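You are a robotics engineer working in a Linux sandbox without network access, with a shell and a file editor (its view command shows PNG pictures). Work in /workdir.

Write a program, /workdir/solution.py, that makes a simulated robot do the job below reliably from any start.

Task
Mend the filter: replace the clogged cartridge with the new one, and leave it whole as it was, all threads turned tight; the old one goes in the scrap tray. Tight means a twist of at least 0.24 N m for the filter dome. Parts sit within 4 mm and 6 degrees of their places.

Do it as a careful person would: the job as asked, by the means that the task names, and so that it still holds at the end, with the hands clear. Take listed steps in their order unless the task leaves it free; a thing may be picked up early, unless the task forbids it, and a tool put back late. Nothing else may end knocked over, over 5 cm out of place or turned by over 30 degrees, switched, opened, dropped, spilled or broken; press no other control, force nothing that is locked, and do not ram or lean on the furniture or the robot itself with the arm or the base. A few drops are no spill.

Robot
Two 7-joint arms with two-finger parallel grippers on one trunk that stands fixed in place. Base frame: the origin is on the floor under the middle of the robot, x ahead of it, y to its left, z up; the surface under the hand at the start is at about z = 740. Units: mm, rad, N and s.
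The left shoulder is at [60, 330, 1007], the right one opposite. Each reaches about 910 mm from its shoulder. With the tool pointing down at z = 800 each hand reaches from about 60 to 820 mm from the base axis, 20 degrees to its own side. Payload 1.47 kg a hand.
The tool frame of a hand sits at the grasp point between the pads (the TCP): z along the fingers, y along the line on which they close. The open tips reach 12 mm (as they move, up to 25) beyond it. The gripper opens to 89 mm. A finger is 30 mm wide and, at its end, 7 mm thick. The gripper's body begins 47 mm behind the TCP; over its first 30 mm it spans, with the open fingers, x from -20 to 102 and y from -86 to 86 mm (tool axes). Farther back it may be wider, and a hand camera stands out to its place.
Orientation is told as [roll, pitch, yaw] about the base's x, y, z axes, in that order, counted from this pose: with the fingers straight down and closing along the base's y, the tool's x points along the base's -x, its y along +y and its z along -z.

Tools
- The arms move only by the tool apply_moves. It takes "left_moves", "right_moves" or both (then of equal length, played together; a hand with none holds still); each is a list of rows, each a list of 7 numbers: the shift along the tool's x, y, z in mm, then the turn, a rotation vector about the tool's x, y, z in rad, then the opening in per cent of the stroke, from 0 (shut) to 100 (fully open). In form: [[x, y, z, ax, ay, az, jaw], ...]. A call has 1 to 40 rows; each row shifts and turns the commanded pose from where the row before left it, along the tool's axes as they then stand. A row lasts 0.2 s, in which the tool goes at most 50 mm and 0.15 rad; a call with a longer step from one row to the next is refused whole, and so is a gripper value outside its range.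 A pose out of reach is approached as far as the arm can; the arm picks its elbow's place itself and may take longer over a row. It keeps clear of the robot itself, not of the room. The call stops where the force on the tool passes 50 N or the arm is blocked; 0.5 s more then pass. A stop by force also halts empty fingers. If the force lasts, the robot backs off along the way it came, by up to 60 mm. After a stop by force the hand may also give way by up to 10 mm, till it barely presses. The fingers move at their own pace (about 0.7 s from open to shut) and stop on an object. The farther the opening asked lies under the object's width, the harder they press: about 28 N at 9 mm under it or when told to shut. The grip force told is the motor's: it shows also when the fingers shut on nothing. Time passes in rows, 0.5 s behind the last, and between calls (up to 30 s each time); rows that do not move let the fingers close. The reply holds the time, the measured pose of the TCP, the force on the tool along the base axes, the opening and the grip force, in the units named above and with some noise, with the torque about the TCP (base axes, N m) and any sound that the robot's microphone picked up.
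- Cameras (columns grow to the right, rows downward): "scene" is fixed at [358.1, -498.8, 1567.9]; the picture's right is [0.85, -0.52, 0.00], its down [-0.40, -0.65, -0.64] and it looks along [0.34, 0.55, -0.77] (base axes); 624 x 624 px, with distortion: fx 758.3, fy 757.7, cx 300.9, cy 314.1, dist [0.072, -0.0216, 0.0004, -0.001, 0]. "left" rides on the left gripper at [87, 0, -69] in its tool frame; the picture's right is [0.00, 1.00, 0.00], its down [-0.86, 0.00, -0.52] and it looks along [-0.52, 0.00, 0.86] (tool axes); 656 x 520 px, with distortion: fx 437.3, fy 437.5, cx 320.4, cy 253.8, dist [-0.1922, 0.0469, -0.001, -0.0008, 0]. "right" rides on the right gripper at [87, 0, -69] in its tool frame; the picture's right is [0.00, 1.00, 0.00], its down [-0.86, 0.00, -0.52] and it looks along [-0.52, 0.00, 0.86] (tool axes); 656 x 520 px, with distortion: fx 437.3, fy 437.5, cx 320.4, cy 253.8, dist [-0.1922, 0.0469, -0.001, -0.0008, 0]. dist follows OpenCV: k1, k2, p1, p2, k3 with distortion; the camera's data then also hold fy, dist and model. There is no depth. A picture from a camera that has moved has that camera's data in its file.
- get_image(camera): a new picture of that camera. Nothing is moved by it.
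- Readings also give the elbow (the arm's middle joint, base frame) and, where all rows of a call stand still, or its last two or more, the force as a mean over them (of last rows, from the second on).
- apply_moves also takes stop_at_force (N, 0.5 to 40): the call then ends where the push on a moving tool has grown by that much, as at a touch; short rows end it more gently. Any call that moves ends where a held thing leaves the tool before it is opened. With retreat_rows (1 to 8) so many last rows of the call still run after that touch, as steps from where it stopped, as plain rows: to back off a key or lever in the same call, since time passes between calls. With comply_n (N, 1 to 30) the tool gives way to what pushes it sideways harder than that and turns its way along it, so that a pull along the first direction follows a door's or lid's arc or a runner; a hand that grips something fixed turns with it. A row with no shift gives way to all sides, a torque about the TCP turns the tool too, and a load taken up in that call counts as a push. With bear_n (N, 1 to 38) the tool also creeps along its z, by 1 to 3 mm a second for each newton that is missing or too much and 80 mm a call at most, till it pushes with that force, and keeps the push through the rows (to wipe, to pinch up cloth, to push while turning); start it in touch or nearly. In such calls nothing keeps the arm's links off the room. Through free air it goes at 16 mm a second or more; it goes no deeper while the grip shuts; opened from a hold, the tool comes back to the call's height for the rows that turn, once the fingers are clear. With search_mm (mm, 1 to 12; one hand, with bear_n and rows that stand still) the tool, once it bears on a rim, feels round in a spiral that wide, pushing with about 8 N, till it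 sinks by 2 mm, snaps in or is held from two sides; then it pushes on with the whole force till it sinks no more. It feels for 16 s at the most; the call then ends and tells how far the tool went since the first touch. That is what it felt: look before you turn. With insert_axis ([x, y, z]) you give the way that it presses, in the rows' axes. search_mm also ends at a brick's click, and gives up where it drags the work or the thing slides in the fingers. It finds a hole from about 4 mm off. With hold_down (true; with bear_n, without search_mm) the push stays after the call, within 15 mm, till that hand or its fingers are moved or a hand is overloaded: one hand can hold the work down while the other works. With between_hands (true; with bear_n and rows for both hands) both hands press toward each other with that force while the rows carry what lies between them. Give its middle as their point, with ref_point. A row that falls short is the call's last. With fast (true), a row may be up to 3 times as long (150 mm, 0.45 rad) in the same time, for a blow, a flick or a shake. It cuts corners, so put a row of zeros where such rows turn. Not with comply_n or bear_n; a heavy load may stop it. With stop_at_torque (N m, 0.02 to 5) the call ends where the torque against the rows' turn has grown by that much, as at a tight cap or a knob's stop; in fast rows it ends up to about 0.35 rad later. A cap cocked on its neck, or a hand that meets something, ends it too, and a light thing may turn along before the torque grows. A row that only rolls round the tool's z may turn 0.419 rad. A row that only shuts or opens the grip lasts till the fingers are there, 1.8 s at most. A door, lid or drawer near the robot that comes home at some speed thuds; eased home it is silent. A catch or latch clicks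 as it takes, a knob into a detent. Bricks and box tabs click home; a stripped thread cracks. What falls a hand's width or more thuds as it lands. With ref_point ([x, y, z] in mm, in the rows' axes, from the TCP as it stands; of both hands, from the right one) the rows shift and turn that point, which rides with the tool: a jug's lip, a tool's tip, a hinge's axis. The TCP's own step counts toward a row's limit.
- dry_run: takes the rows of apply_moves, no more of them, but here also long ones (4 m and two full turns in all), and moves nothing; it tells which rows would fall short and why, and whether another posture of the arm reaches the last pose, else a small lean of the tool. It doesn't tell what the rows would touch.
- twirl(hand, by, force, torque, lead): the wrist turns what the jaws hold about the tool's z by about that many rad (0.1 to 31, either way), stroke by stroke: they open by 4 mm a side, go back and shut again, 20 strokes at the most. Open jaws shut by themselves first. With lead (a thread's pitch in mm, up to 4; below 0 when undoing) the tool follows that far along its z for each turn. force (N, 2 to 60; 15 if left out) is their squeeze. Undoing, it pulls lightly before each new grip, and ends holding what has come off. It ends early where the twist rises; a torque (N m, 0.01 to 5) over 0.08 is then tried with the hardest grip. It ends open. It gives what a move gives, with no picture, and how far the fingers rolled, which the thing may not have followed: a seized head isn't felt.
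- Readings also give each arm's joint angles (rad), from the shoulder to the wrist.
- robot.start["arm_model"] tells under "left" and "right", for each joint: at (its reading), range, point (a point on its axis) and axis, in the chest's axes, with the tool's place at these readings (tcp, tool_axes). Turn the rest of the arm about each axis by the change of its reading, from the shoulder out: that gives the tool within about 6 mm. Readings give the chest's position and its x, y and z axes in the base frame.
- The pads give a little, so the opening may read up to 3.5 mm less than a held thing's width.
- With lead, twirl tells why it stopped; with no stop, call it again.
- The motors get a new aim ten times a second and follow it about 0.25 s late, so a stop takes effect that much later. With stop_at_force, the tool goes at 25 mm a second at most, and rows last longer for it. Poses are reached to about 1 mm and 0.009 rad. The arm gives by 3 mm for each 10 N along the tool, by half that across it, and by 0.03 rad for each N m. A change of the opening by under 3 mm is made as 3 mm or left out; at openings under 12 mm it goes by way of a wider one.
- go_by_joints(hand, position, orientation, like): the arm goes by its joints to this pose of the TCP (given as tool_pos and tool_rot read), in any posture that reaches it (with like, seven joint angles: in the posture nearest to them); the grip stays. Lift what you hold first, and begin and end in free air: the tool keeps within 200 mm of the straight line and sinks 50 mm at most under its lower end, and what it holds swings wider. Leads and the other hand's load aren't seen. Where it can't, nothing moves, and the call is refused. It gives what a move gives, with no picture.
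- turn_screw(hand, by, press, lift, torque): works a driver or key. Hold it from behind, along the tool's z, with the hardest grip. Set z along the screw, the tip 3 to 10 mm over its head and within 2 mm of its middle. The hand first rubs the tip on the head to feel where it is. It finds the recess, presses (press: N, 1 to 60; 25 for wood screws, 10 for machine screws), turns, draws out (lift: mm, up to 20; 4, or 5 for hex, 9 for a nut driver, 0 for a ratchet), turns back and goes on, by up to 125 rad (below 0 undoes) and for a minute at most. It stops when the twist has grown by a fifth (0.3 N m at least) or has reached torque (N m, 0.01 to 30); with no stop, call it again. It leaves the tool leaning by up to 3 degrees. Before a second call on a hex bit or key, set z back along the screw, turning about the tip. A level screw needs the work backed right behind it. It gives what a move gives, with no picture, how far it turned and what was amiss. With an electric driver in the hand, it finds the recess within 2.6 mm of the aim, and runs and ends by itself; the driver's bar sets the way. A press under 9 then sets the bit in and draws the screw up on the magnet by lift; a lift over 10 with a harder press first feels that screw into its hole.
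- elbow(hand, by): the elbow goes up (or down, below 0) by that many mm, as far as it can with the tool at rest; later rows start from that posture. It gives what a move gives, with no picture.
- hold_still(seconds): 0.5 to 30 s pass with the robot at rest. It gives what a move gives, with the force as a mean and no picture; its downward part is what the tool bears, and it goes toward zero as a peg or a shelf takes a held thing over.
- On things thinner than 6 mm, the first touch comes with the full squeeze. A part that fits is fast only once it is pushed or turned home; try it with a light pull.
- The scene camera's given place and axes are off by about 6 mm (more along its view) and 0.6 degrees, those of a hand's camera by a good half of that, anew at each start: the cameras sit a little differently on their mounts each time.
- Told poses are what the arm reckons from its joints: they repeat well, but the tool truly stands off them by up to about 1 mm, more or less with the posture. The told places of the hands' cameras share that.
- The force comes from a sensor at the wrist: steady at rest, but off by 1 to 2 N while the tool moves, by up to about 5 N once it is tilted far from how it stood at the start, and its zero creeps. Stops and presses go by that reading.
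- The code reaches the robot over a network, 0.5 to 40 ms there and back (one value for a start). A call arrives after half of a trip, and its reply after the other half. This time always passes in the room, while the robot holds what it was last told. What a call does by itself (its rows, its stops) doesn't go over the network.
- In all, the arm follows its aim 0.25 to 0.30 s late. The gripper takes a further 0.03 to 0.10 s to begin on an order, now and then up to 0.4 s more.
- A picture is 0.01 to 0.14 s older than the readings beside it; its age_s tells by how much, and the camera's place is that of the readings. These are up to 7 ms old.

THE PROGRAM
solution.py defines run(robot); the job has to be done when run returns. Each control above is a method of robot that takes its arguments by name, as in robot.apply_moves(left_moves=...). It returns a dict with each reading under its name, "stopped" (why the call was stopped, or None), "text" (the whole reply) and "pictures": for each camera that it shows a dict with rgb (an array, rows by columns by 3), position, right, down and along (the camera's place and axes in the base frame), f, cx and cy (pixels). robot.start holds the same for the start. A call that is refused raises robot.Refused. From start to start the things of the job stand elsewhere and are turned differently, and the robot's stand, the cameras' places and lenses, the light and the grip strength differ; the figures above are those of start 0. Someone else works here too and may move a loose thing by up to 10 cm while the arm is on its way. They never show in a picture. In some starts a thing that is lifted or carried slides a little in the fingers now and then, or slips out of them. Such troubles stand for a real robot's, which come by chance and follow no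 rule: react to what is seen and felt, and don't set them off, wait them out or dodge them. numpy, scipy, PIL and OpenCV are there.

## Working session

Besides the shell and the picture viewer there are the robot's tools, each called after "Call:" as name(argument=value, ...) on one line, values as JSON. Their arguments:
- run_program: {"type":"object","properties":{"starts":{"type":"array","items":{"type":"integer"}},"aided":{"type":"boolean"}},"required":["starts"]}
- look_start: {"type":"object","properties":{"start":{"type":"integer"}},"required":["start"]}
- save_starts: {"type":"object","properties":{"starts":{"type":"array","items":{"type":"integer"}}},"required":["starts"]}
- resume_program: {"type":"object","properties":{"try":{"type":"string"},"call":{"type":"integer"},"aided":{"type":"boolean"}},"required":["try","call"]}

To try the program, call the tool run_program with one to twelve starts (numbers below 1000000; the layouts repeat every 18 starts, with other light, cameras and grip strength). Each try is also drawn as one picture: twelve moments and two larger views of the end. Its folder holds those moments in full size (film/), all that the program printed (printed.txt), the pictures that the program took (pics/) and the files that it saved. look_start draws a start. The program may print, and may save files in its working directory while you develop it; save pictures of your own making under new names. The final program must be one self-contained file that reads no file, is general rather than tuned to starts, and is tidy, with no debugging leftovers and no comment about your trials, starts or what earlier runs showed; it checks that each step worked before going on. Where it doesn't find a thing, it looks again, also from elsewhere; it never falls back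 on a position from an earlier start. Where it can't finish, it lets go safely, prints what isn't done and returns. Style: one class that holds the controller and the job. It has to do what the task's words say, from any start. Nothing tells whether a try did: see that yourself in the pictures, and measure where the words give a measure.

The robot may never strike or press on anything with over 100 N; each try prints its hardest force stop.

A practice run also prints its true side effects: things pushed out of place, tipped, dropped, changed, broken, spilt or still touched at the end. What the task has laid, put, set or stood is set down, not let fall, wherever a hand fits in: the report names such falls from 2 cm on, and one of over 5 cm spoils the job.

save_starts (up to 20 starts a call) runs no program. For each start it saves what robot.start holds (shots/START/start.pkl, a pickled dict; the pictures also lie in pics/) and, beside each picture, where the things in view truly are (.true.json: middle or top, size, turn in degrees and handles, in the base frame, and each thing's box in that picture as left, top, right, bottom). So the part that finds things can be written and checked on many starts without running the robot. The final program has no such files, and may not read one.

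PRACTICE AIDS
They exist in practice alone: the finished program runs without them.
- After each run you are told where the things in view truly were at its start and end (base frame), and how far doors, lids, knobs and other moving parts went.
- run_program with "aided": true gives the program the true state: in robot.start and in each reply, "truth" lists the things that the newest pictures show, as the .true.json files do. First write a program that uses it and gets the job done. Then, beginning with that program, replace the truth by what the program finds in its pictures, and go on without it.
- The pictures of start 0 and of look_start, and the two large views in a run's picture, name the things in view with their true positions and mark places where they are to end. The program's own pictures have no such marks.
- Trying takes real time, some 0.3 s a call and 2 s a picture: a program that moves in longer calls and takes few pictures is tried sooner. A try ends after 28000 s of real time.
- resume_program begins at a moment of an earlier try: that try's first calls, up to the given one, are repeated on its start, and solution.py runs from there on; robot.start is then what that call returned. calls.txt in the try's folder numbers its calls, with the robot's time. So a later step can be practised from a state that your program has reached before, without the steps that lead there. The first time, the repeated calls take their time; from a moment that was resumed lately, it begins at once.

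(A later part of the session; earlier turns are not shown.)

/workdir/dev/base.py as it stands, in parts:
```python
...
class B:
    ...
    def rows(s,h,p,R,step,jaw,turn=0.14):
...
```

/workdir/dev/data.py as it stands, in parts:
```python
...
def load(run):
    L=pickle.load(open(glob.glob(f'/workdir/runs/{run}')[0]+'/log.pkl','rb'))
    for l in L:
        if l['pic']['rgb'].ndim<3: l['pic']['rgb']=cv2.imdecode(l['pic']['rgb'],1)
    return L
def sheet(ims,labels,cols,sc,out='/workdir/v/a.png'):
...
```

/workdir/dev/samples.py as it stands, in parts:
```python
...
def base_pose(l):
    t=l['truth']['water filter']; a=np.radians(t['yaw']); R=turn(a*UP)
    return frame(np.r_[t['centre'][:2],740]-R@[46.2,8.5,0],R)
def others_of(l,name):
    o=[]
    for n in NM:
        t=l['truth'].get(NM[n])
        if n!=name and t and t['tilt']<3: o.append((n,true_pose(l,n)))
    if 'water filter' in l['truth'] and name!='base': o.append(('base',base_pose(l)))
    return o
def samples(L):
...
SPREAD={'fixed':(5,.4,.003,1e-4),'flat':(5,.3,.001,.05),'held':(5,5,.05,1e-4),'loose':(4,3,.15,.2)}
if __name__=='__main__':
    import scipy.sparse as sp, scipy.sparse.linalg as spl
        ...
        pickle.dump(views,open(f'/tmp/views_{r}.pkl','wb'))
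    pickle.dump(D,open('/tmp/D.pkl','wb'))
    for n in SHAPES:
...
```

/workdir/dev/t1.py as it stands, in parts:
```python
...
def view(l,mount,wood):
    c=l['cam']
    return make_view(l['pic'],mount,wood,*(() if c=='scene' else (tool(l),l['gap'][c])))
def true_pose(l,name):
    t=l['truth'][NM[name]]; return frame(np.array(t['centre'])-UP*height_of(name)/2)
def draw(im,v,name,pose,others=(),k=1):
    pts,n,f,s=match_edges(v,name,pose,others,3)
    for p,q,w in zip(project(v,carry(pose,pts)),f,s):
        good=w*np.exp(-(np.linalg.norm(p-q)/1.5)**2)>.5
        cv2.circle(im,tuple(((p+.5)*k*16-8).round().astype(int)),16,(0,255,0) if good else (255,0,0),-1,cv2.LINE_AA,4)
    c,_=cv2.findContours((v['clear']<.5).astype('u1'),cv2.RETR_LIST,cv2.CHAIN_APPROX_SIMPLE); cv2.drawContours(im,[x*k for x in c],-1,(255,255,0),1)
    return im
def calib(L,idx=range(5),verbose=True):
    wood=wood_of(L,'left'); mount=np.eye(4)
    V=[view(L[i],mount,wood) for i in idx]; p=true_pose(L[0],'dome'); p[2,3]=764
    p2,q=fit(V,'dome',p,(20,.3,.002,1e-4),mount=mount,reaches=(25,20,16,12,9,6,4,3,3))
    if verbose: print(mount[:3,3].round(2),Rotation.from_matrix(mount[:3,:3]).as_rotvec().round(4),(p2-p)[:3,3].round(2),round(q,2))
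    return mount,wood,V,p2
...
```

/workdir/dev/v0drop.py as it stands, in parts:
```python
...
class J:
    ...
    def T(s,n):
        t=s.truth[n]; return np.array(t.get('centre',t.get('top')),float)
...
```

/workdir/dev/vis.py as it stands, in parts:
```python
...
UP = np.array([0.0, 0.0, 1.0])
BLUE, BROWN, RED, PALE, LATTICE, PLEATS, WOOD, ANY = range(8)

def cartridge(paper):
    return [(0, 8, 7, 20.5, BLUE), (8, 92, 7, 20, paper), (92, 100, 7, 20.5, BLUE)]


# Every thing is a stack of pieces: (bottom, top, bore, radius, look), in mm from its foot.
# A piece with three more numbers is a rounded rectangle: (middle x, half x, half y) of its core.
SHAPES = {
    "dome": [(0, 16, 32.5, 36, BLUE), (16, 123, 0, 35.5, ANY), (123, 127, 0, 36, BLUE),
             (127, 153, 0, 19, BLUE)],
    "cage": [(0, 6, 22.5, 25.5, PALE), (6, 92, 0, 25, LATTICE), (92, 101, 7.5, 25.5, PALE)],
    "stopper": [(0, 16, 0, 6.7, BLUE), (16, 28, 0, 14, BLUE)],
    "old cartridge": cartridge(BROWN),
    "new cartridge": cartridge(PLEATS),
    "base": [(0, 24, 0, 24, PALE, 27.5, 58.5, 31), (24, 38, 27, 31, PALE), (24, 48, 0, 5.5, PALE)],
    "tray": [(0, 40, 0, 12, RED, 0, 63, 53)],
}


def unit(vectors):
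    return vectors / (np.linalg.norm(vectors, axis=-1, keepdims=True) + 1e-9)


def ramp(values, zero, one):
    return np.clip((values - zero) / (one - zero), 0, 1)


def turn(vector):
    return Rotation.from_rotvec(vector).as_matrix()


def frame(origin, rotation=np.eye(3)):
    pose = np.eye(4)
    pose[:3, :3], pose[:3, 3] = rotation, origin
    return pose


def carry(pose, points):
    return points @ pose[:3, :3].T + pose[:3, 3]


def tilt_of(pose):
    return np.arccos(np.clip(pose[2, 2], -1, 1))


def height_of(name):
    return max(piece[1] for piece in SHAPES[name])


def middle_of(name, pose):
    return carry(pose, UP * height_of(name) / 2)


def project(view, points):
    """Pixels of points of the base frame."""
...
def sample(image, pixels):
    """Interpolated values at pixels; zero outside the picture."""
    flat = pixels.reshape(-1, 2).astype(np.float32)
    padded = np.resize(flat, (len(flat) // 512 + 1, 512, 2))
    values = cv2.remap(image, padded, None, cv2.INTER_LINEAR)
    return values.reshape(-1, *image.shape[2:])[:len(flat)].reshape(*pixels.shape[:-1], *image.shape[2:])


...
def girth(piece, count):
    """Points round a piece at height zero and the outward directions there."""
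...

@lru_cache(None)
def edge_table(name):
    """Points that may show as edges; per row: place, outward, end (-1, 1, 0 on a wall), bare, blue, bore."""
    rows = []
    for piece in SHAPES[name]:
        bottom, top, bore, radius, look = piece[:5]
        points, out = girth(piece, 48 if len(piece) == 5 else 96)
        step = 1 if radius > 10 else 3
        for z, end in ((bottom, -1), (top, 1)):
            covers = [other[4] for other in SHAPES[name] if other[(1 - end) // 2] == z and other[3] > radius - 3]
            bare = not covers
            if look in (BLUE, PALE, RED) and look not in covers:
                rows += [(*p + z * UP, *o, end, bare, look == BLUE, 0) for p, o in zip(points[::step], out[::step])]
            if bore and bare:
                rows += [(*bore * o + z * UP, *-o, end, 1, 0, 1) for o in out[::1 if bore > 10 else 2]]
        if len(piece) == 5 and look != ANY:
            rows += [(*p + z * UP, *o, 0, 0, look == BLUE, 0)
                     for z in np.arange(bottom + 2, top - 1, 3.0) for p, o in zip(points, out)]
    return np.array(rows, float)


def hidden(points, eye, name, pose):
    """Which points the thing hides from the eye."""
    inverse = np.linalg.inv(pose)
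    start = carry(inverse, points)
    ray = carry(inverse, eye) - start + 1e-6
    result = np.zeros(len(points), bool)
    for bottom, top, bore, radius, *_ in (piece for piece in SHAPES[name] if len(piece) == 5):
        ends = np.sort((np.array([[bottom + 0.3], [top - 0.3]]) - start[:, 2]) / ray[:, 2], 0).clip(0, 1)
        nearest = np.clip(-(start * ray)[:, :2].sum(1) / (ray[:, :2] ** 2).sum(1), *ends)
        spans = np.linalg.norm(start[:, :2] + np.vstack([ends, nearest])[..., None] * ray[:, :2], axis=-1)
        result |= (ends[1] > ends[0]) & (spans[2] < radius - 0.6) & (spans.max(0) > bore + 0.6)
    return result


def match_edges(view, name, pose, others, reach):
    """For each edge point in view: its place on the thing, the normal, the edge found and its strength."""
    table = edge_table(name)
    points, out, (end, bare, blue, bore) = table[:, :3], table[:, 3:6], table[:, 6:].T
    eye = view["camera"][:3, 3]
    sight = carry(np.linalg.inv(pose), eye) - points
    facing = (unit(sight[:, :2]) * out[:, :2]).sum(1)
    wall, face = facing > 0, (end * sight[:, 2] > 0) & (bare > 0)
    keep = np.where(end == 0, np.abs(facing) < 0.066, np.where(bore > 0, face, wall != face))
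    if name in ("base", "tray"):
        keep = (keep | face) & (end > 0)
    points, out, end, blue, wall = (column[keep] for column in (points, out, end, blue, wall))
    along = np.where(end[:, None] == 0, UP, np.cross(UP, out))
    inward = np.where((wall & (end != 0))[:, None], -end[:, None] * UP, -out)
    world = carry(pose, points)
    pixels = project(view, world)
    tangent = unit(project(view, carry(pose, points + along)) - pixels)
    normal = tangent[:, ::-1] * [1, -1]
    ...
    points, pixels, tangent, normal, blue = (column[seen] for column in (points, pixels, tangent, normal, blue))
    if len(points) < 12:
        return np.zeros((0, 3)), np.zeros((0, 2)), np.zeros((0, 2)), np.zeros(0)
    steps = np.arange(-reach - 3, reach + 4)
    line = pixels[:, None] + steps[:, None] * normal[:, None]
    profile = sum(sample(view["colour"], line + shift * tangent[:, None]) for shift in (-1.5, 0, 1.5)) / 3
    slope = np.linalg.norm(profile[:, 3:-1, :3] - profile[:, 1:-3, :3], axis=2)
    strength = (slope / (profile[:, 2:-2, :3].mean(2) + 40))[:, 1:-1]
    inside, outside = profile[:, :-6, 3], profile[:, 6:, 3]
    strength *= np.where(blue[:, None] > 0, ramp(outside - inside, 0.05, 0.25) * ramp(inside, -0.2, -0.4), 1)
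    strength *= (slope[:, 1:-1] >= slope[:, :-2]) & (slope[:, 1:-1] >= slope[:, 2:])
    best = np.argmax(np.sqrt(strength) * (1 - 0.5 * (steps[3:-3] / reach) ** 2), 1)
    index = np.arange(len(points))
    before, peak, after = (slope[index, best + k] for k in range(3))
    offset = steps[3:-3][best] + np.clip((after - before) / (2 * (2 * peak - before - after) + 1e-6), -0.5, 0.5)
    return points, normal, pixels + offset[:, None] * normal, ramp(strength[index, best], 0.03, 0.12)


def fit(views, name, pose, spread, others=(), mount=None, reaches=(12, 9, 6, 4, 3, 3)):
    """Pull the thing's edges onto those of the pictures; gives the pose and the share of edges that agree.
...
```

```bash
cd /workdir/dev && cat > shape.py <<'E'
from samples import *
import scipy.sparse as sp, scipy.sparse.linalg as spl
D=pickle.load(open('/tmp/D.pkl','rb'))
for d in D:
    if d['name']=='base' and len(d['idx'])>1: d['q']=0
D=[d for d in D if d['q']>.3]
mounts={d['run']:d['mount'] for d in D}
for n in SHAPES: SHAPES[n]=[list(p) for p in SHAPES[n]]
def key(n): return n.split()[-1]
def shape_terms(n,pts):
    "per point: list of (param key, direction)"
    out=[]
    for p in pts:
        rho=np.hypot(*p[:2]); o=np.r_[p[:2]/rho,0]; t=None
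        for k,pc in enumerate(SHAPES[n]):
            if len(pc)>5:
                if abs(p[2]-pc[1])<1e-6 and rho>45:
                    q=p-[pc[5],0,0]; oo=unit(np.r_[q[:2]-np.clip(q[:2],-np.array(pc[6:]),pc[6:]),0])
                    t=[((key(n),k,1),UP),((key(n),k,5),np.array([1.,0,0])),((key(n),k,6),np.array([np.sign(q[0]),0,0])),((key(n),k,7),np.array([0,np.sign(q[1]),0])),((key(n),k,3),oo)]
                continue
            for j in (3,2):
                if abs(rho-pc[j])<1e-6 and pc[0]-1e-6<=p[2]<=pc[1]+1e-6 and t is None:
                    e=[e for e in(0,1) if abs(p[2]-pc[e])<1e-6]
                    if e and pc[4] not in (BLUE,PALE) and j==3: continue
                    t=[((key(n),k,j),o)]+[((key(n),k,x),UP) for x in e]
        out.append(t or [])
    return out
for it,reach in enumerate([5,4,3,3]):
    ids={}; rows=[];cols=[];vals=[];res=[];nr=0; stat={}
    def col(k): return ids.setdefault(k,len(ids))
    cur=None
    for di,d in enumerate(D):
        if d['run']!=cur: cur=d['run']; views=pickle.load(open(f'/tmp/views_{cur}.pkl','rb'))
        n=d['name']; mid=middle_of(n,d['p']); m=mounts[cur]
        for i in d['idx']:
            v=dict(views[i],colour=views[i]['colour'].astype('f4'),clear=views[i]['clear'].astype('f4')); v['camera']=v['told']@m
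            pts,nn,f,s=match_edges(v,n,d['p'],d['others'],reach)
            if not len(s): continue
            def miss(P=pts,dp=np.zeros(6),dm=np.zeros(6)):
                w=dict(v,camera=v['told']@m@frame(dm[:3],turn(dm[3:])))
                return ((project(w,carry(frame(mid+dp[:3],turn(dp[3:]))@frame(-mid)@d['p'],P))-f)*nn).sum(1)
            r=miss(); w=np.sqrt(s/(1+(r/(reach/3))**2))/2; R=np.arange(len(r))+nr; nr+=len(r); res.append(w*r)
            for j in range(6):
                e=np.eye(6)[j]*1e-4
                for k,J in ((('p',di,j),miss(dp=e)),(('m',cur,j),miss(dm=e))): rows.append(R);cols.append(R*0+col(k));vals.append(w*(J-r)/1e-4)
            G=np.transpose([(miss(P=pts+1e-3*e)-r)/1e-3 for e in np.eye(3)])
            a=[];b=[];c=[]
            for j,t in enumerate(shape_terms(n,pts)):
                for k,dd in t: a.append(R[j]);b.append(col(k));c.append(w[j]*G[j]@dd)
                stat.setdefault(tuple(k for k,_ in t[:2]),[]).append((r[j],s[j]))
            rows.append(a);cols.append(b);vals.append(c)
    J=sp.csr_matrix((np.concatenate(vals),(np.concatenate(rows),np.concatenate(cols))),shape=(nr,len(ids))); r=np.concatenate(res)
    sig=np.zeros(len(ids)); off=np.zeros(len(ids))
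    for k,c in ids.items():
        if k[0]=='p':
            d=D[k[1]]; spd=np.repeat({'fixed':(3,.6,.003,1e-4),'flat':(3,.4,.001,.05),'held':(3,1.2,.02,1e-4),'loose':(2,1,.15,.2)}[d['kind']],[2,1,2,1]); sig[c]=spd[k[2]]
            off[c]=np.r_[middle_of(d['name'],d['p'])-middle_of(d['name'],d['p0']),Rotation.from_matrix(d['p'][:3,:3]@d['p0'][:3,:3].T).as_rotvec()][k[2]]
        elif k[0]=='m': m=mounts[k[1]]; sig[c]=[4,4,6,.006,.006,.006][k[2]]; off[c]=np.r_[m[:3,3],Rotation.from_matrix(m[:3,:3]).as_rotvec()][k[2]]
        else: sig[c]=1e-4 if k[1:]==(0,0) else 1
    S=sp.diags(sig); Js=J@S
    x=-sig*spl.spsolve((Js.T@Js+sp.eye(len(ids))).tocsc(),Js.T@r+off/sig)
    for di,d in enumerate(D):
        if ('p',di,0) in ids:
            dp=x[[ids['p',di,j] for j in range(6)]]; mid=middle_of(d['name'],d['p']); d['p']=frame(mid+dp[:3],turn(dp[3:]))@frame(-mid)@d['p']
    for run in mounts: dm=x[[ids['m',run,j] for j in range(6)]]; mounts[run]=mounts[run]@frame(dm[:3],turn(dm[3:]))
    for n in SHAPES:
        P=SHAPES[n]; old=[list(p) for p in P]
        for k,c in ids.items():
            if k[0]==key(n): P[k[1]][k[2]]=round(P[k[1]][k[2]]+x[c],2)
        for a in range(len(P)):
            for b in range(len(P)):
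                if old[a][1]==old[b][0]:
                    if (key(n),a,1) in ids and P[a][4] in(BLUE,PALE) and not (n=='stopper'): P[b][0]=P[a][1]
                    else: P[a][1]=P[b][0]
    vis.edge_table.cache_clear()
for n in SHAPES: print(n,[[float(v) for v in p] for p in SHAPES[n]])
for k,v in sorted(stat.items()):
    v=np.array(v); print(k,len(v),'supp %.2f'%np.mean(v[:,1]*np.exp(-(v[:,0]/1.5)**2)),'med %.2f mad %.2f'%(np.median(v[v[:,1]>.5,0]),np.median(abs(v[v[:,1]>.5,0]))) if (v[:,1]>.5).any() else '')
for r,m in mounts.items():
    e=np.array([(d['p']-d['p0'])[:3,3] for d in D if d['run']==r and d['kind']=='fixed'])
    print(r,m[:3,3].round(1),Rotation.from_matrix(m[:3,:3]).as_rotvec().round(4),e.mean(0).round(1),e.std(0).round(1))
pickle.dump((D,mounts),open('/tmp/D2.pkl','wb'))
E
time python3 shape.py
```

```text
dome [[0.0, 19.82, 32.19, 35.44, 0.0], [19.82, 122.11, 0.0, 35.5, 7.0], [122.11, 126.66, 0.0, 35.67, 0.0], [126.66, 152.45, 0.0, 18.54, 0.0]]
cage [[0.0, 6.01, 21.81, 25.36, 3.0], [6.01, 91.91, 0.0, 25.07, 4.0], [91.91, 101.08, 7.58, 25.43, 3.0]]
stopper [[0.0, 15.36, 0.0, 6.35, 0.0], [15.36, 27.09, 0.0, 13.55, 0.0]]
old cartridge [[-0.0, 8.75, 7.19, 20.35, 0.0], [8.75, 91.98, 7.0, 20.38, 1.0], [91.98, 100.19, 7.29, 20.83, 0.0]]
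new cartridge [[-0.0, 8.75, 7.19, 20.35, 0.0], [8.75, 91.98, 7.0, 20.38, 5.0], [91.98, 100.19, 7.29, 20.83, 0.0]]
base [[0.0, 24.0, 0.0, 24.0, 3.0, 27.5, 58.5, 31.0], [24.0, 38.51, 26.99, 31.56, 3.0], [24.0, 47.58, 0.0, 5.38, 3.0]]
tray [[0.0, 40.0, 0.0, 12.0, 2.0, 0.0, 63.0, 53.0]]
(('base', 1, 2), ('base', 1, 1)) 1243 supp 0.85 med 0.00 mad 0.10
(('base', 1, 3), ('base', 1, 1)) 1263 supp 0.70 med 0.02 mad 0.18
(('base', 2, 3), ('base', 2, 1)) 256 supp 0.90 med -0.00 mad 0.21
(('cage', 0, 2), ('cage', 0, 0)) 96 supp 0.79 med -0.07 mad 0.34
(('cage', 0, 3),) 257 supp 0.73 med 0.18 mad 0.53
(('cage', 0, 3), ('cage', 0, 0)) 2126 supp 0.69 med -0.02 mad 0.40
(('cage', 0, 3), ('cage', 0, 1)) 2398 supp 0.63 med 0.02 mad 0.52
(('cage', 1, 3),) 6528 supp 0.72 med -0.15 mad 0.67
(('cage', 2, 2), ('cage', 2, 1)) 144 supp 0.59 med 0.09 mad 0.25
(('cage', 2, 3),) 443 supp 0.79 med 0.07 mad 0.35
(('cage', 2, 3), ('cage', 2, 0)) 2142 supp 0.72 med -0.01 mad 0.29
(('cage', 2, 3), ('cage', 2, 1)) 2213 supp 0.83 med -0.05 mad 0.20
(('cartridge', 0, 2), ('cartridge', 0, 0)) 144 supp 0.74 med 0.26 mad 0.47
(('cartridge', 0, 3),) 596 supp 0.18 med -0.38 mad 0.57
(('cartridge', 0, 3), ('cartridge', 0, 0)) 3106 supp 0.68 med -0.26 mad 0.45
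(('cartridge', 0, 3), ('cartridge', 0, 1)) 3093 supp 0.23 med -1.71 mad 1.75
(('cartridge', 1, 3),) 7221 supp 0.85 med -0.02 mad 0.24
(('cartridge', 2, 2), ('cartridge', 2, 1)) 3168 supp 0.92 med -0.03 mad 0.16
(('cartridge', 2, 3),) 368 supp 0.77 med 0.21 mad 0.32
(('cartridge', 2, 3), ('cartridge', 2, 0)) 2631 supp 0.88 med -0.00 mad 0.14
(('cartridge', 2, 3), ('cartridge', 2, 1)) 3288 supp 0.94 med -0.01 mad 0.08
(('dome', 0, 2), ('dome', 0, 0)) 192 supp 0.93 med 0.15 mad 0.23
(('dome', 0, 3),) 2400 supp 0.21 med -0.27 mad 0.74
(('dome', 0, 3), ('dome', 0, 0)) 3627 supp 0.57 med -0.21 mad 0.40
(('dome', 0, 3), ('dome', 0, 1)) 3617 supp 0.44 med -0.32 mad 0.51
(('dome', 2, 3),) 392 supp 0.86 med -0.25 mad 0.30
(('dome', 2, 3), ('dome', 2, 0)) 3619 supp 0.86 med 0.01 mad 0.19
(('dome', 2, 3), ('dome', 2, 1)) 2918 supp 0.86 med 0.03 mad 0.20
(('dome', 3, 3),) 2283 supp 0.22 med 0.17 mad 1.45
(('dome', 3, 3), ('dome', 3, 1)) 4541 supp 0.79 med -0.00 mad 0.25
(('stopper', 0, 3),) 56 supp 0.55 med -0.14 mad 0.46
(('stopper', 0, 3), ('stopper', 0, 0)) 49 supp 0.69 med 0.61 mad 0.73
(('stopper', 1, 3),) 411 supp 0.86 med 0.06 mad 0.44
(('stopper', 1, 3), ('stopper', 1, 0)) 1149 supp 0.93 med 0.01 mad 0.21
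(('stopper', 1, 3), ('stopper', 1, 1)) 1738 supp 0.92 med 0.03 mad 0.17
010_start2 [ 2.6 -3.3  1.4] [ 0.003   0.0037 -0.002 ] [0.5 1.3 0.1] [0.3 0.4 0.2]
010_start4 [-2.5  0.4 -1.6] [-0.005   0.0037 -0.0004] [-0.   0.8 -0. ] [0.7 0.5 0.4]
010_start5 [-1.4  3.8 12.6] [-0.0037  0.0026  0.0009] [0.6 0.8 0.2] [0.2 0.2 0.2]
010_start7 [-0.5 -0.9  0.1] [ 0.0058 -0.0036  0.0014] [ 0.3 -1.5  0.1] [0.4 0.3 0.2]
010_start11 [0.8 0.4 1.2] [ 0.0009  0.0037 -0.003 ] [-0.4 -0.9  0. ] [0.3 0.2 0.1]
010_start13 [-2.6 -0.8  4. ] [-0.0032 -0.0065 -0.0011] [-0.8 -0.5  0. ] [0.3 0.3 0.2]
010_start15 [-2.2 -4.3 -3.5] [-0.0091  0.0052 -0.0024] [-1.2 -0.2  0. ] [0.4 0.3 0.2]
010_start17 [3.6 2.2 5.9] [-0.0039 -0.0025 -0.0018] [-0.2 -0.3  0. ] [0.3 0.3 0.2]
008_start9 [ 3.2 -3.8  0.1] [-0.014  -0.0112  0.0215] [0.3 1.2 0.1] [1.  0.4 0.4]
008_start1 [-0.2  4.   0.2] [ 0.0023 -0.0014  0.0016] [-0.3 -0.9 -0. ] [0.4 0.4 0.2]
012_start21 [-2.9  1.1 -2.1] [ 0.0002 -0.0078  0.0008] [-0.3  0.3  0.1] [0.2 0.2 0.2]
012_start24 [ 1.  -0.4 -0.2] [-0.0078 -0.0033 -0.0059] [-0.1  0.1  0.2] [0.2 0.1 0.2]
012_start26 [-0.1  0.  -1.8] [-0.0016  0.0073 -0.0003] [ 0.1 -0.5  0. ] [0.3 0.2 0.1]
012_start28 [-3.   0.2 -5.3] [-0.004  -0.0005 -0.0014] [-0.4 -0.5  0. ] [0.3 0.2 0.2]
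012_start30 [ 1.9 -1.1 -0.3] [-0.0021 -0.0054  0.0011] [-0.3  0.2  0. ] [0.3 0.3 0.1]
012_start32 [-0.3 -2.3  0.6] [-0.0099 -0.0002 -0.0042] [-0.1 -0.9  0. ] [0.4 0.4 0.2]
012_start34 [-3.4 -1.4  2.7] [ 0.0025 -0.0023 -0.0004] [ 0.8  0.3 -0. ] [0.2 0.2 0. ]
012_start37 [-2.   0.9  2.3] [0.0027 0.0049 0.0029] [-0.7 -0.9  0.1] [0.2 0.4 0.1]
real	0m23.751s
user	0m22.461s
sys	0m1.315s
```

```bash
cd /workdir/dev && python3 - <<'E'
s=open('vis.py').read()
a=s.index('def cartridge(paper)'); b=s.index('def unit(')
s=s[:a]+'''def cartridge(paper):
    return [(0, 8, 7.2, 20.6, BLUE), (8, 92, 7, 20.4, paper), (92, 100.1, 7.3, 20.8, BLUE)]


# Every thing is a stack of pieces: (bottom, top, bore, radius, look), in mm from its foot.
# A piece with three more numbers is a rounded rectangle: (middle x, half x, half y) of its core.
SHAPES = {
    "dome": [(0, 16, 32.2, 35.6, BLUE), (16, 122.2, 0, 35.4, ANY), (122.2, 126.7, 0, 35.7, BLUE),
             (126.7, 152.5, 0, 18.5, BLUE)],
    "cage": [(0, 6, 21.8, 25.4, PALE), (6, 92, 0, 25, LATTICE), (92, 101, 7.5, 25.4, PALE),
             *[(z, z + 2.4, 21.8, 25.4, PALE) for z in (26.4, 48, 69.6)]],
    "stopper": [(0, 16, 0, 6.4, BLUE), (16, 27.7, 0, 13.6, BLUE)],
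    "old cartridge": cartridge(BROWN),
    "new cartridge": cartridge(PLEATS),
    "base": [(0, 24, 0, 24, PALE, 27.5, 58.5, 31), (24, 38.5, 27, 31.5, PALE), (24, 47.6, 0, 5.4, PALE)],
    "tray": [(0, 40, 0, 12, RED, 0, 63, 53)],
}


'''+s[b:]
s=s.replace('''            covers = [other[4] for other in SHAPES[name] if other[(1 - end) // 2] == z and other[3] > radius - 3]
''','''            covers = [other[4] for other in SHAPES[name]
                      if len(piece) == 5 and other[0] < z + end < other[1] and other[3] > radius - 3]
''')
s=s.replace('''    wall, face = facing > 0, (end * sight[:, 2] > 0) & (bare > 0)
    keep = np.where(end == 0, np.abs(facing) < 0.066, np.where(bore > 0, face, wall != face))
''','''    wall, face = facing > 0, end * unit(sight)[:, 2] > np.where(bare > 0, 0, 0.5)
    rim = np.where(bare > 0, wall != face, wall & ~face)
    keep = np.where(end == 0, np.abs(facing) < 0.066, np.where(bore > 0, face, rim))
''')
s=s.replace('''    inside, outside = profile[:, :-6, 3], profile[:, 6:, 3]
    strength *= np.where(blue[:, None] > 0, ramp(outside - inside, 0.05, 0.25) * ramp(inside, -0.2, -0.4), 1)''','''    inside, outside = profile[:, 1:-5, 3], profile[:, 5:-1, 3]
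    strength *= np.where(blue[:, None] > 0, ramp(outside - inside, 0.0, 0.15) * ramp(inside, -0.1, -0.3), 1)''')
open('vis.py','w').write(s)
E
cat > t3.py <<'E'
from samples import *
import sys
L=load(sys.argv[1]); S=samples(L); mount,wood,V,p=calib(L,S[0][1]); ims=[];lab=[]
for tag,n,kind in [('cal0','base','flat'),('dome3_over','dome','held'),('cage2_over','cage','held'),('new_over','new cartridge','held'),('new_side','base','flat'),('cage2_in','cage','fixed'),('old2_hover','old cartridge','fixed'),('cage2_over','new cartridge','fixed')]:
    l=[l for l in L if l['tag']==tag][0]; v=view(l,mount if l['cam']=='left' else np.eye(4),wood); o=others_of(l,n)
    p0=base_pose(l) if n=='base' else true_pose(l,n)
    p,q=fit([v],n,p0,SPREAD[kind],o); print(tag,(p-p0)[:3,3].round(1),round(q,2),np.degrees(tilt_of(p)).round(1))
    ims.append(draw(cv2.resize(l['pic']['rgb'],None,fx=2,fy=2,interpolation=cv2.INTER_CUBIC),v,n,p,o,k=2)[40:1040,300:1000]);lab.append(tag)
sheet(ims,lab,4,.68)
E
python3 t3.py 010_start7
```

```text
[-0.35 -0.71 -0.07] [ 0.0065 -0.0048  0.0003] [ 0.09 -1.75  0.1 ] 0.76
cal0 [ 0.1 -1.2 -0.1] 0.53 0.0
dome3_over [-0.  -1.9 -0.5] 0.86 0.5
cage2_over [-0.1 -1.4  0.4] 0.7 0.1
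new_over [-0.  -1.3  0.7] 0.85 0.2
new_side [-0.8 -0.4 -0.2] 0.67 0.0
cage2_in [ 0.9 -1.7  0.3] 0.76 0.0
old2_hover [-0.1 -3.7 -0.4] 0.31 0.1
cage2_over [-0.1 -1.4  0. ] 0.75 0.0
```

View /workdir/v/a.png

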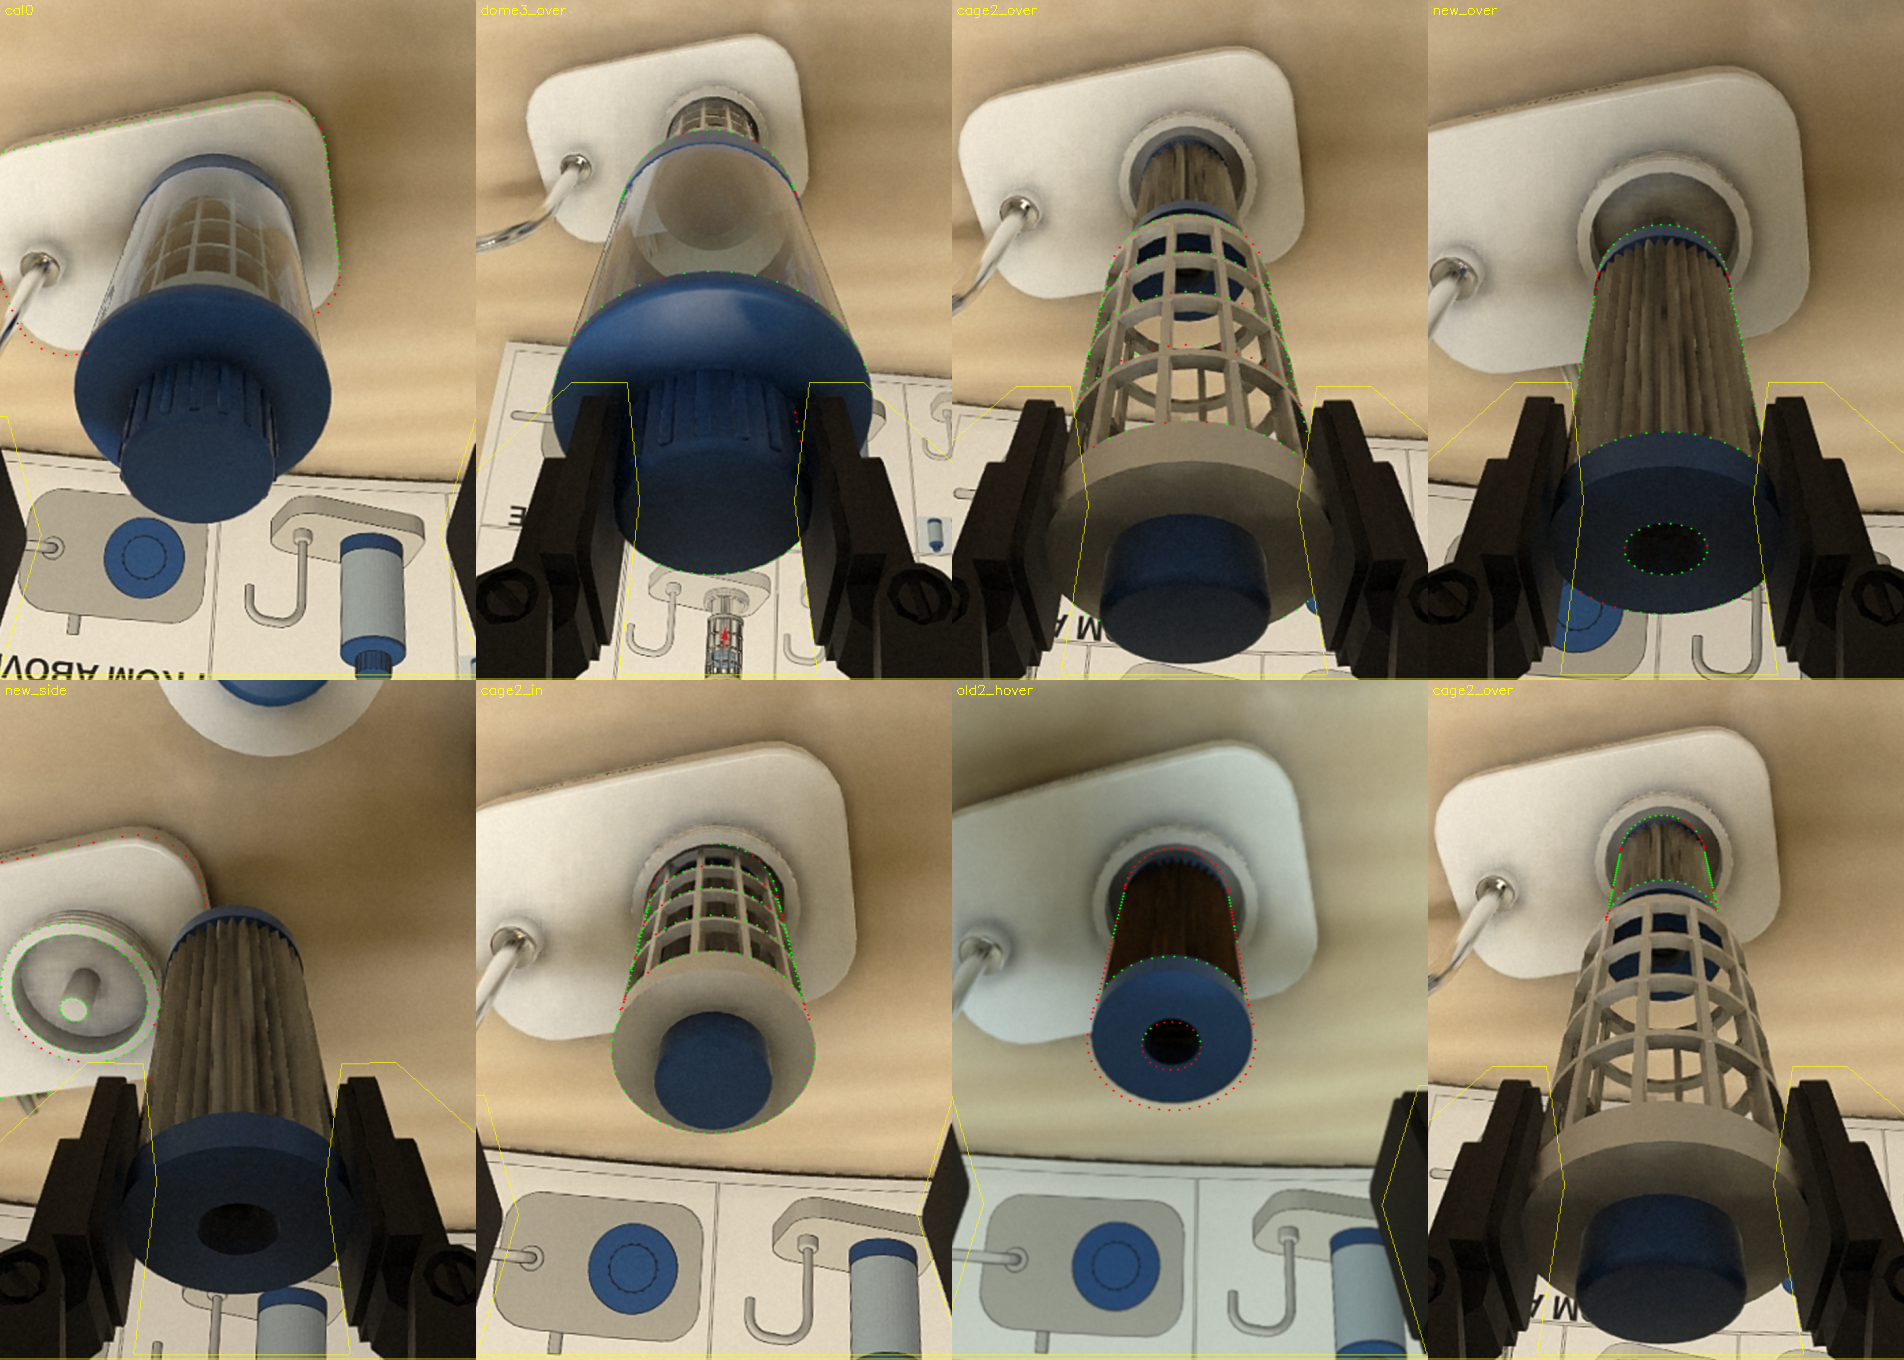

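```bash
cd /workdir/dev && python3 samples.py && python3 shape.py | grep -v "^(('ca\|^(('sto" | cut -c1-150
```

```text
dome fixed 49 [0.43 0.58 0.68 0.75] [0.78 0.96 0.15]
dome held 57 [0.63 0.78 0.83 0.86] [1.38 1.23 0.33]
dome loose 7 [0.59 0.6  0.68 0.71] [0.06 0.12 0.32]
cage fixed 60 [0.55 0.66 0.7  0.74] [0.68 0.93 0.16]
cage held 57 [0.56 0.63 0.67 0.7 ] [0.95 0.8  0.66]
cage loose 6 [0.65 0.69 0.7  0.74] [0.05 0.17 0.37]
stopper fixed 59 [0.73 0.82 0.88 0.91] [0.76 0.89 0.14]
stopper loose 4 [0.7  0.76 0.81 0.87] [0.14 0.09 0.14]
old cartridge fixed 26 [0.6  0.81 0.86 0.88] [0.83 0.77 0.13]
old cartridge held 26 [0.72 0.86 0.91 0.92] [0.85 0.77 0.3 ]
old cartridge loose 8 [0.7  0.79 0.82 0.85] [0.04 0.02 0.13]
new cartridge fixed 33 [0.54 0.81 0.85 0.86] [0.7  0.84 0.13]
new cartridge held 31 [0.68 0.85 0.87 0.89] [0.63 0.85 0.34]
new cartridge loose 8 [0.74 0.8  0.87 0.88] [0.05 0.05 0.09]
base flat 49 [0.44 0.52 0.57 0.66] [0.94 0.95 0.18]
dome [[-0.0, 18.07, 32.23, 35.79, 0.0], [18.07, 122.02, 0.0, 35.4, 7.0], [122.02, 126.54, 0.0, 35.69, 0.0], [126.54, 152.56, 0.0, 18.36, 0.0]]
cage [[0.0, 6.13, 22.07, 25.3, 3.0], [6.13, 92.17, 0.0, 25.16, 4.0], [92.17, 101.39, 7.66, 25.43, 3.0], [26.96, 29.27, 21.8, 25.41, 3.0], [48.9, 51.33
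stopper [[0.0, 15.38, 0.0, 6.27, 0.0], [15.38, 27.09, 0.0, 13.54, 0.0]]
old cartridge [[0.0, 8.22, 7.29, 20.66, 0.0], [8.22, 92.05, 7.0, 20.43, 1.0], [92.05, 100.27, 7.29, 20.84, 0.0]]
new cartridge [[0.0, 8.22, 7.29, 20.66, 0.0], [8.22, 92.05, 7.0, 20.43, 5.0], [92.05, 100.27, 7.29, 20.84, 0.0]]
base [[0.0, 22.49, 0.0, 27.98, 3.0, 27.25, 54.01, 26.62], [22.49, 37.08, 27.18, 31.84, 3.0], [22.49, 46.23, 0.0, 5.42, 3.0]]
tray [[0.0, 40.0, 0.0, 12.0, 2.0, 0.0, 63.0, 53.0]]
(('base', 0, 1), ('base', 0, 5)) 2484 supp 0.83 med -0.04 mad 0.29
(('base', 1, 2), ('base', 1, 1)) 1248 supp 0.97 med -0.02 mad 0.12
(('base', 1, 3), ('base', 1, 1)) 1272 supp 0.81 med 0.09 mad 0.18
(('base', 2, 3), ('base', 2, 1)) 256 supp 0.90 med -0.01 mad 0.25
(('dome', 0, 2), ('dome', 0, 0)) 192 supp 0.94 med -0.15 mad 0.23
(('dome', 0, 3),) 2388 supp 0.54 med -0.22 mad 0.46
(('dome', 0, 3), ('dome', 0, 0)) 3625 supp 0.73 med 0.04 mad 0.21
(('dome', 0, 3), ('dome', 0, 1)) 233 supp 0.75 med -0.00 mad 0.18
(('dome', 2, 3),) 395 supp 0.87 med -0.25 mad 0.30
(('dome', 2, 3), ('dome', 2, 0)) 3528 supp 0.90 med 0.00 mad 0.19
(('dome', 2, 3), ('dome', 2, 1)) 2948 supp 0.87 med 0.02 mad 0.20
(('dome', 3, 3),) 2352 supp 0.31 med 0.25 mad 1.41
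(('dome', 3, 3), ('dome', 3, 1)) 4548 supp 0.82 med 0.01 mad 0.21
010_start2 [ 2.5 -3.1  1.2] [ 0.0043  0.0042 -0.0026] [0.5 1.3 0.1] [0.2 0.4 0.1]
010_start4 [-2.5  0.3 -1.6] [-0.0049  0.004  -0.0005] [-0.3  0.7  0.1] [0.2 0.3 0.1]
010_start5 [-1.3  3.9 12.5] [-0.0032  0.0024  0.0007] [0.6 0.9 0.2] [0.2 0.3 0.2]
010_start7 [-0.4 -0.8 -0.1] [ 0.0064 -0.0044  0.0008] [ 0.3 -1.5  0.1] [0.3 0.2 0.1]
010_start11 [1.  0.5 1. ] [ 0.0014  0.003  -0.0038] [-0.5 -0.9  0. ] [0.3 0.2 0.1]
010_start13 [-2.7 -0.7  3.8] [-0.0027 -0.0061 -0.0007] [-0.8 -0.5  0. ] [0.3 0.4 0.2]
010_start15 [-2.1 -4.3 -3.7] [-0.009   0.0046 -0.0019] [-1.4 -0.2  0. ] [0.3 0.3 0.2]
010_start17 [3.5 2.1 5.7] [-0.0044 -0.0017  0.0006] [-0.4 -0.3  0.1] [0.2 0.3 0.1]
008_start9 [ 1.9 -1.7  0.3] [-0.0007 -0.0031  0.0152] [0.1 1.2 0. ] [0.4 0.4 0.2]
008_start1 [-0.2  4.1 -0.1] [ 0.0029 -0.0012  0.0017] [-0.3 -0.9  0. ] [0.3 0.3 0.2]
012_start21 [-2.9  1.4 -2.2] [ 0.0016 -0.0078 -0.0001] [-0.2  0.3  0.1] [0.1 0.2 0.1]
012_start24 [ 0.9 -0.4 -0.3] [-0.0069 -0.003  -0.0068] [-0.2  0.2  0.1] [0.3 0.1 0.1]
012_start26 [-0.1  0.1 -1.9] [-0.0008  0.0073 -0.0004] [ 0.  -0.5  0. ] [0.3 0.2 0.1]
012_start28 [-3.   0.3 -5.5] [-0.0034 -0.0006 -0.0015] [-0.5 -0.5  0.1] [0.2 0.2 0.1]
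012_start30 [ 2.  -1.1 -0.4] [-0.0014 -0.006   0.0007] [-0.4  0.2  0.1] [0.1 0.2 0.1]
012_start32 [-0.2 -2.2  0.5] [-0.0091 -0.0003 -0.0044] [-0.2 -0.9  0. ] [0.3 0.4 0.1]
012_start34 [-3.4 -1.2  2.5] [ 0.0034 -0.0025 -0.0015] [0.8 0.3 0. ] [0.2 0.2 0.1]
012_start37 [-2.   1.1  2.3] [0.0039 0.0047 0.0019] [-0.7 -0.8  0.1] [0.2 0.4 0.1]
```

```bash
cd /workdir/dev && python3 - <<'E'
s=open('vis.py').read()
s=s.replace('''[(0, 16, 32.2, 35.6, BLUE), (16, 122.2, 0, 35.4, ANY), (122.2, 126.7, 0, 35.7, BLUE),
             (126.7, 152.5, 0, 18.5, BLUE)]''','''[(0, 18, 32.2, 35.8, BLUE), (18, 122, 0, 35.4, ANY), (122, 126.6, 0, 35.7, BLUE),
             (126.6, 152.6, 0, 18.4, BLUE)]''')
s=s.replace('''[(0, 6, 21.8, 25.4, PALE), (6, 92, 0, 25, LATTICE), (92, 101, 7.5, 25.4, PALE),
             *[(z, z + 2.4, 21.8, 25.4, PALE) for z in (26.4, 48, 69.6)]]''','''[(0, 6, 22, 25.3, PALE), (6, 92.1, 0, 25.1, LATTICE), (92.1, 101.3, 7.6, 25.4, PALE),
             *[(z, z + 2.4, 22, 25.4, PALE) for z in (26.9, 48.9, 70.9)]]''')
s=s.replace('''[(0, 24, 0, 24, PALE, 27.5, 58.5, 31), (24, 38.5, 27, 31.5, PALE), (24, 47.6, 0, 5.4, PALE)]''','''[(0, 22.7, 0, 28, PALE, 27.3, 54, 26.6), (24, 37.4, 27.1, 31.8, PALE), (24, 46.5, 0, 5.4, PALE)]''')
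s=s.replace('(0, 16, 0, 6.4, BLUE), (16, 27.7, 0, 13.6, BLUE)','(0, 16, 0, 6.3, BLUE), (16, 27.7, 0, 13.5, BLUE)')
s=s.replace('(92, 100.1, 7.3, 20.8, BLUE)','(92, 100.2, 7.3, 20.8, BLUE)')
s+='''

@lru_cache(None)
def patch_table(name):
    """Points with a look to expect; per row: place, facing, look, wanted. Round things turn x to the eye."""
    rows = []
    for piece in SHAPES[name][:1 if name == "base" else 3 if name == "cage" else None]:
        bottom, top, bore, radius, look = piece[:5]
        if len(piece) > 5:
            points, out = girth(piece, 20)
            rows += [(*p + top * UP + step * o, *UP, look, step < 0) for p, o in zip(points, out) for step in (-9, 9)]
            continue
        for z in np.linspace(bottom, top, 2 * min(3, int((top - bottom) // 14) + 1) + 1)[1::2] if look != ANY else ():
            outs = [np.array([np.cos(a), np.sin(a), 0]) for a in (-0.7, 0, 0.7)]
            rows += [(*radius * o + z * UP, *o, look, 1) for o in outs]
            if look != PLEATS:
                rows += [(0, side * (radius + 6), z, 0, 0, 0, look, 0) for side in (-1, 1) if look != LATTICE]
        for z, end in ((bottom, -1), (top, 1)):
            if look == BLUE and z in (0, height_of(name)):
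                rows += [(0, 0, z + end * 8, -1, 0, -2 * end, look, 0)]
                if bore < radius / 2:
                    rows += [(*0.7 * radius * o + z * UP, *end * UP, look, 1) for o in girth(piece, 4)[1]]
    return np.array(rows, float)


def likeness(view, name, origins, rotations):
    """How well the colours of the picture agree with the thing in each of many poses (0 to 1)."""
    table = patch_table(name)
    sight = unit(view["camera"][:3, 3] - origins - rotations[:, :, 2] * height_of(name) / 2)
    if name not in FLAT:
        side = unit(np.cross(rotations[:, :, 2], sight))
        rotations = np.stack([np.cross(side, rotations[:, :, 2]), side, rotations[:, :, 2]], -1)
    pixels = project(view, origins[:, None] + table[:, :3] @ rotations.transpose(0, 2, 1))
    facing = np.einsum("nij,ni->nj", rotations, sight) @ table[:, 3:6].T
    weight = np.where(table[:, 3:6].any(1), facing.clip(0, 1), 0.5)
    agree = np.zeros(weight.shape)
    for look in set(table[:, 6]):
        agree[:, table[:, 6] == look] = sample(view["looks"][int(look)], pixels[:, table[:, 6] == look])
    agree = 0.4 + sample(view["clear"], pixels) * (np.where(table[:, 7] > 0, agree, 1 - agree) - 0.4)
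    shares = [(weight * agree)[:, rows].sum(1) / (weight[:, rows].sum(1) + 1e-6)
              for rows in (table[:, 7] == 0, table[:, 7] > 0)]
    return shares[1] * (0.4 + 0.6 * shares[0])


def guesses(view, name, rests, near, radius, count):
    """The likeliest poses within radius of near; rests holds pairs of a tilt and the height of a support."""
    step = 4 if name == "stopper" else 6 if name not in FLAT else 8
    grid = np.mgrid[-radius:radius + 1:step, -radius:radius + 1:step].reshape(2, -1).T
    grid = grid[np.linalg.norm(grid, axis=1) <= radius] + near[:2]
    mark, look = MARKS[name]
    marked = cv2.blur(view["looks"][look], (9, 9))
    found = []
    for tilt, support in rests:
        level = name not in FLAT and tilt in (0, np.pi)
        headings = [0.0] if level else np.arange(0, 2 * np.pi, np.pi / (8 if name == "stopper" else 18))
        rotations = turn(np.outer(headings, UP)) @ turn([0, tilt, 0])
        rise = -min(z * np.cos(tilt) - piece[3] * np.sin(tilt) for piece in SHAPES[name] for z in piece[:2])
        seeds = np.c_[grid, np.full(len(grid), support + rise + mark * np.cos(tilt))]
        seeds = seeds[sample(view["clear"] if level or name == "base" else marked, project(view, seeds)) > 0.5]
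        for rotation in rotations if len(seeds) else ():
            origins = seeds - mark * rotation[:, 2]
            scores = likeness(view, name, origins, np.broadcast_to(rotation, (len(seeds), 3, 3)))
            found += [(scores[k], frame(origins[k], rotation)) for k in np.argsort(-scores)[:40] if scores[k] > 0.3]
    chosen, ends = [], []
    for _, pose in sorted(found, key=lambda item: -item[0]):
        these = carry(pose, np.array([[0, 0, 0], [60, 0, 0] if name in FLAT else [0, 0, height_of(name)]]))
        if len(chosen) < count and all(np.abs(these - those).max() > 2 * step for those in ends):
            chosen.append(pose)
            ends.append(these)
    return chosen
'''
s=s.replace('''def unit(vectors)''','''FLAT = ("base", "tray")
# A height on each thing's axis, and the look that a picture must show there.
MARKS = {"dome": (130, BLUE), "cage": (50, LATTICE), "stopper": (20, BLUE), "old cartridge": (96, BLUE),
         "new cartridge": (96, BLUE), "base": (24, PALE), "tray": (40, RED)}


def unit(vectors)''').replace('name in ("base", "tray")','name in FLAT')
open('vis.py','w').write(s)
E
cat > t4.py <<'E'
from samples import *
import sys
def rests(name):
    if name in FLAT: return [(0,740)]
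    if name=='stopper': return [(t,740+s) for t in(0,1.1,1.6,np.pi) for s in(0,)]+[(0,740+85),(0,740+111)]
    return [(0,742),(0,764),(np.pi/2,740),(np.pi,740),(.6,740),(1.25,740),(1.85,740)]
def rate(V,name,p,o=()):
    p,q=fit(V,name,p,(8,.5,.002,.15) if name in FLAT else (8,6,.2,.2),o)
    c=np.mean([likeness(v,name,p[None,:3,3],p[None,:3,:3])[0] for v in V]); return p,q,c
if __name__=='__main__':
  for s in sys.argv[1:]:
    L=load('012_start'+s); mount,wood,V,p=calib(L,samples(L)[0][1],False); T={}
    for l in L: T.update(l['truth'])
    ls=[l for l in L if l['tag']=='search' and l['cam']=='left']
    for name in NM:
        t=T[NM[name]]; out=[]
        for l in ls:
            v=view(l,mount,wood); t0=time.time(); G=guesses(v,name,rests(name),np.array([550,50]),550,15); t1=time.time()
            R=[rate([v],name,g) for g in G]
            ok=[np.linalg.norm(middle_of(name,p)-t['centre'])<9 and (abs(np.degrees(tilt_of(p))-t['tilt'])<12 or 'cart' in name and abs(180-np.degrees(tilt_of(p))-t['tilt'])<12) for p,_,_ in R]
            tr=max([(q*c,q,c) for (p,q,c),o in zip(R,ok) if o],default=None); fa=max([(q*c,q,c) for (p,q,c),o in zip(R,ok) if not o],default=(0,0,0))
            vis_=sample(v['clear'],project(v,np.array([t['centre']])))[0]>.5
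            out.append(('V' if vis_ else '-')+(' T%d %.2f*%.2f'%(ok.index(True),*tr[1:]) if tr else ' none        ')+' F %.2f*%.2f'%fa[1:])
        print(s,name[:7].ljust(7),str(t['tilt']).ljust(3),' | '.join(out),'%.1fs'%(t1-t0))
E
time python3 t4.py 21 28 34
```

```text
21 dome    90  V T0 0.79*0.99 F 0.29*0.75 | V T1 0.79*0.88 F 0.27*0.83 | V T2 0.84*0.79 F 0.24*0.68 | - none         F 0.27*0.74 0.4s
21 cage    90  - none         F 0.47*0.59 | - none         F 0.46*0.77 | V T1 0.80*0.91 F 0.61*0.91 | V T0 0.77*1.00 F 0.58*0.91 0.4s
21 stopper 94  - none         F 0.51*0.71 | V none         F 0.68*0.85 | V T1 0.86*0.84 F 0.80*1.00 | - none         F 0.52*0.90 0.3s
21 old car 90  V T0 0.91*0.94 F 0.82*0.94 | V T0 0.83*0.98 F 0.71*0.94 | V T0 0.82*0.91 F 0.56*0.69 | V T0 0.87*0.93 F 0.54*0.72 0.4s
21 new car 98  V T0 0.89*1.00 F 0.59*0.59 | V T0 0.81*1.00 F 0.54*0.92 | V T3 0.94*0.99 F 0.47*0.92 | V T0 0.84*0.97 F 0.35*0.70 0.4s
28 dome    90  V none         F 0.28*0.77 | V T0 0.81*0.99 F 0.46*0.87 | V T0 0.81*0.96 F 0.23*0.81 | - none         F 0.28*0.74 0.3s
28 cage    90  V T8 0.84*0.84 F 0.71*0.94 | V T0 0.86*1.00 F 0.69*0.94 | - none         F 0.42*0.75 | - none         F 0.65*0.55 0.3s
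28 stopper 125 - none         F 0.50*0.85 | V none         F 0.85*0.96 | - none         F 0.60*0.86 | - none         F 0.39*0.81 0.2s
28 old car 90  V T0 0.79*0.95 F 0.70*0.95 | V T1 0.76*0.84 F 0.56*0.81 | V T0 0.78*0.92 F 0.73*0.96 | V T0 0.82*0.88 F 0.58*0.85 0.4s
28 new car 85  V none         F 0.32*0.75 | - none         F 0.74*0.75 | V T0 0.96*0.97 F 0.62*0.88 | V T2 0.83*0.95 F 0.30*0.99 0.3s
34 dome    90  V none         F 0.29*0.75 | V T14 0.77*0.64 F 0.50*0.61 | V T0 0.77*1.00 F 0.29*0.76 | V T0 0.85*0.89 F 0.21*0.72 0.4s
34 cage    90  - none         F 0.40*0.83 | V none         F 0.49*0.94 | V T0 0.79*0.89 F 0.41*0.85 | - none         F 0.53*0.71 0.4s
34 stopper 180 V none         F 0.63*0.84 | V none         F 0.88*0.67 | - none         F 0.78*0.85 | - none         F 0.47*0.75 0.3s
34 old car 90  - none         F 0.55*0.69 | V T0 0.84*0.79 F 0.78*0.75 | V T0 0.97*0.90 F 0.63*0.68 | - none         F 0.53*0.60 0.4s
34 new car 35  V T0 0.85*0.91 F 0.53*0.73 | - none         F 0.65*0.69 | - none         F 0.73*0.73 | V T0 0.86*0.92 F 0.65*0.91 0.4s
real	0m37.133s
user	0m47.862s
sys	0m0.485s
```

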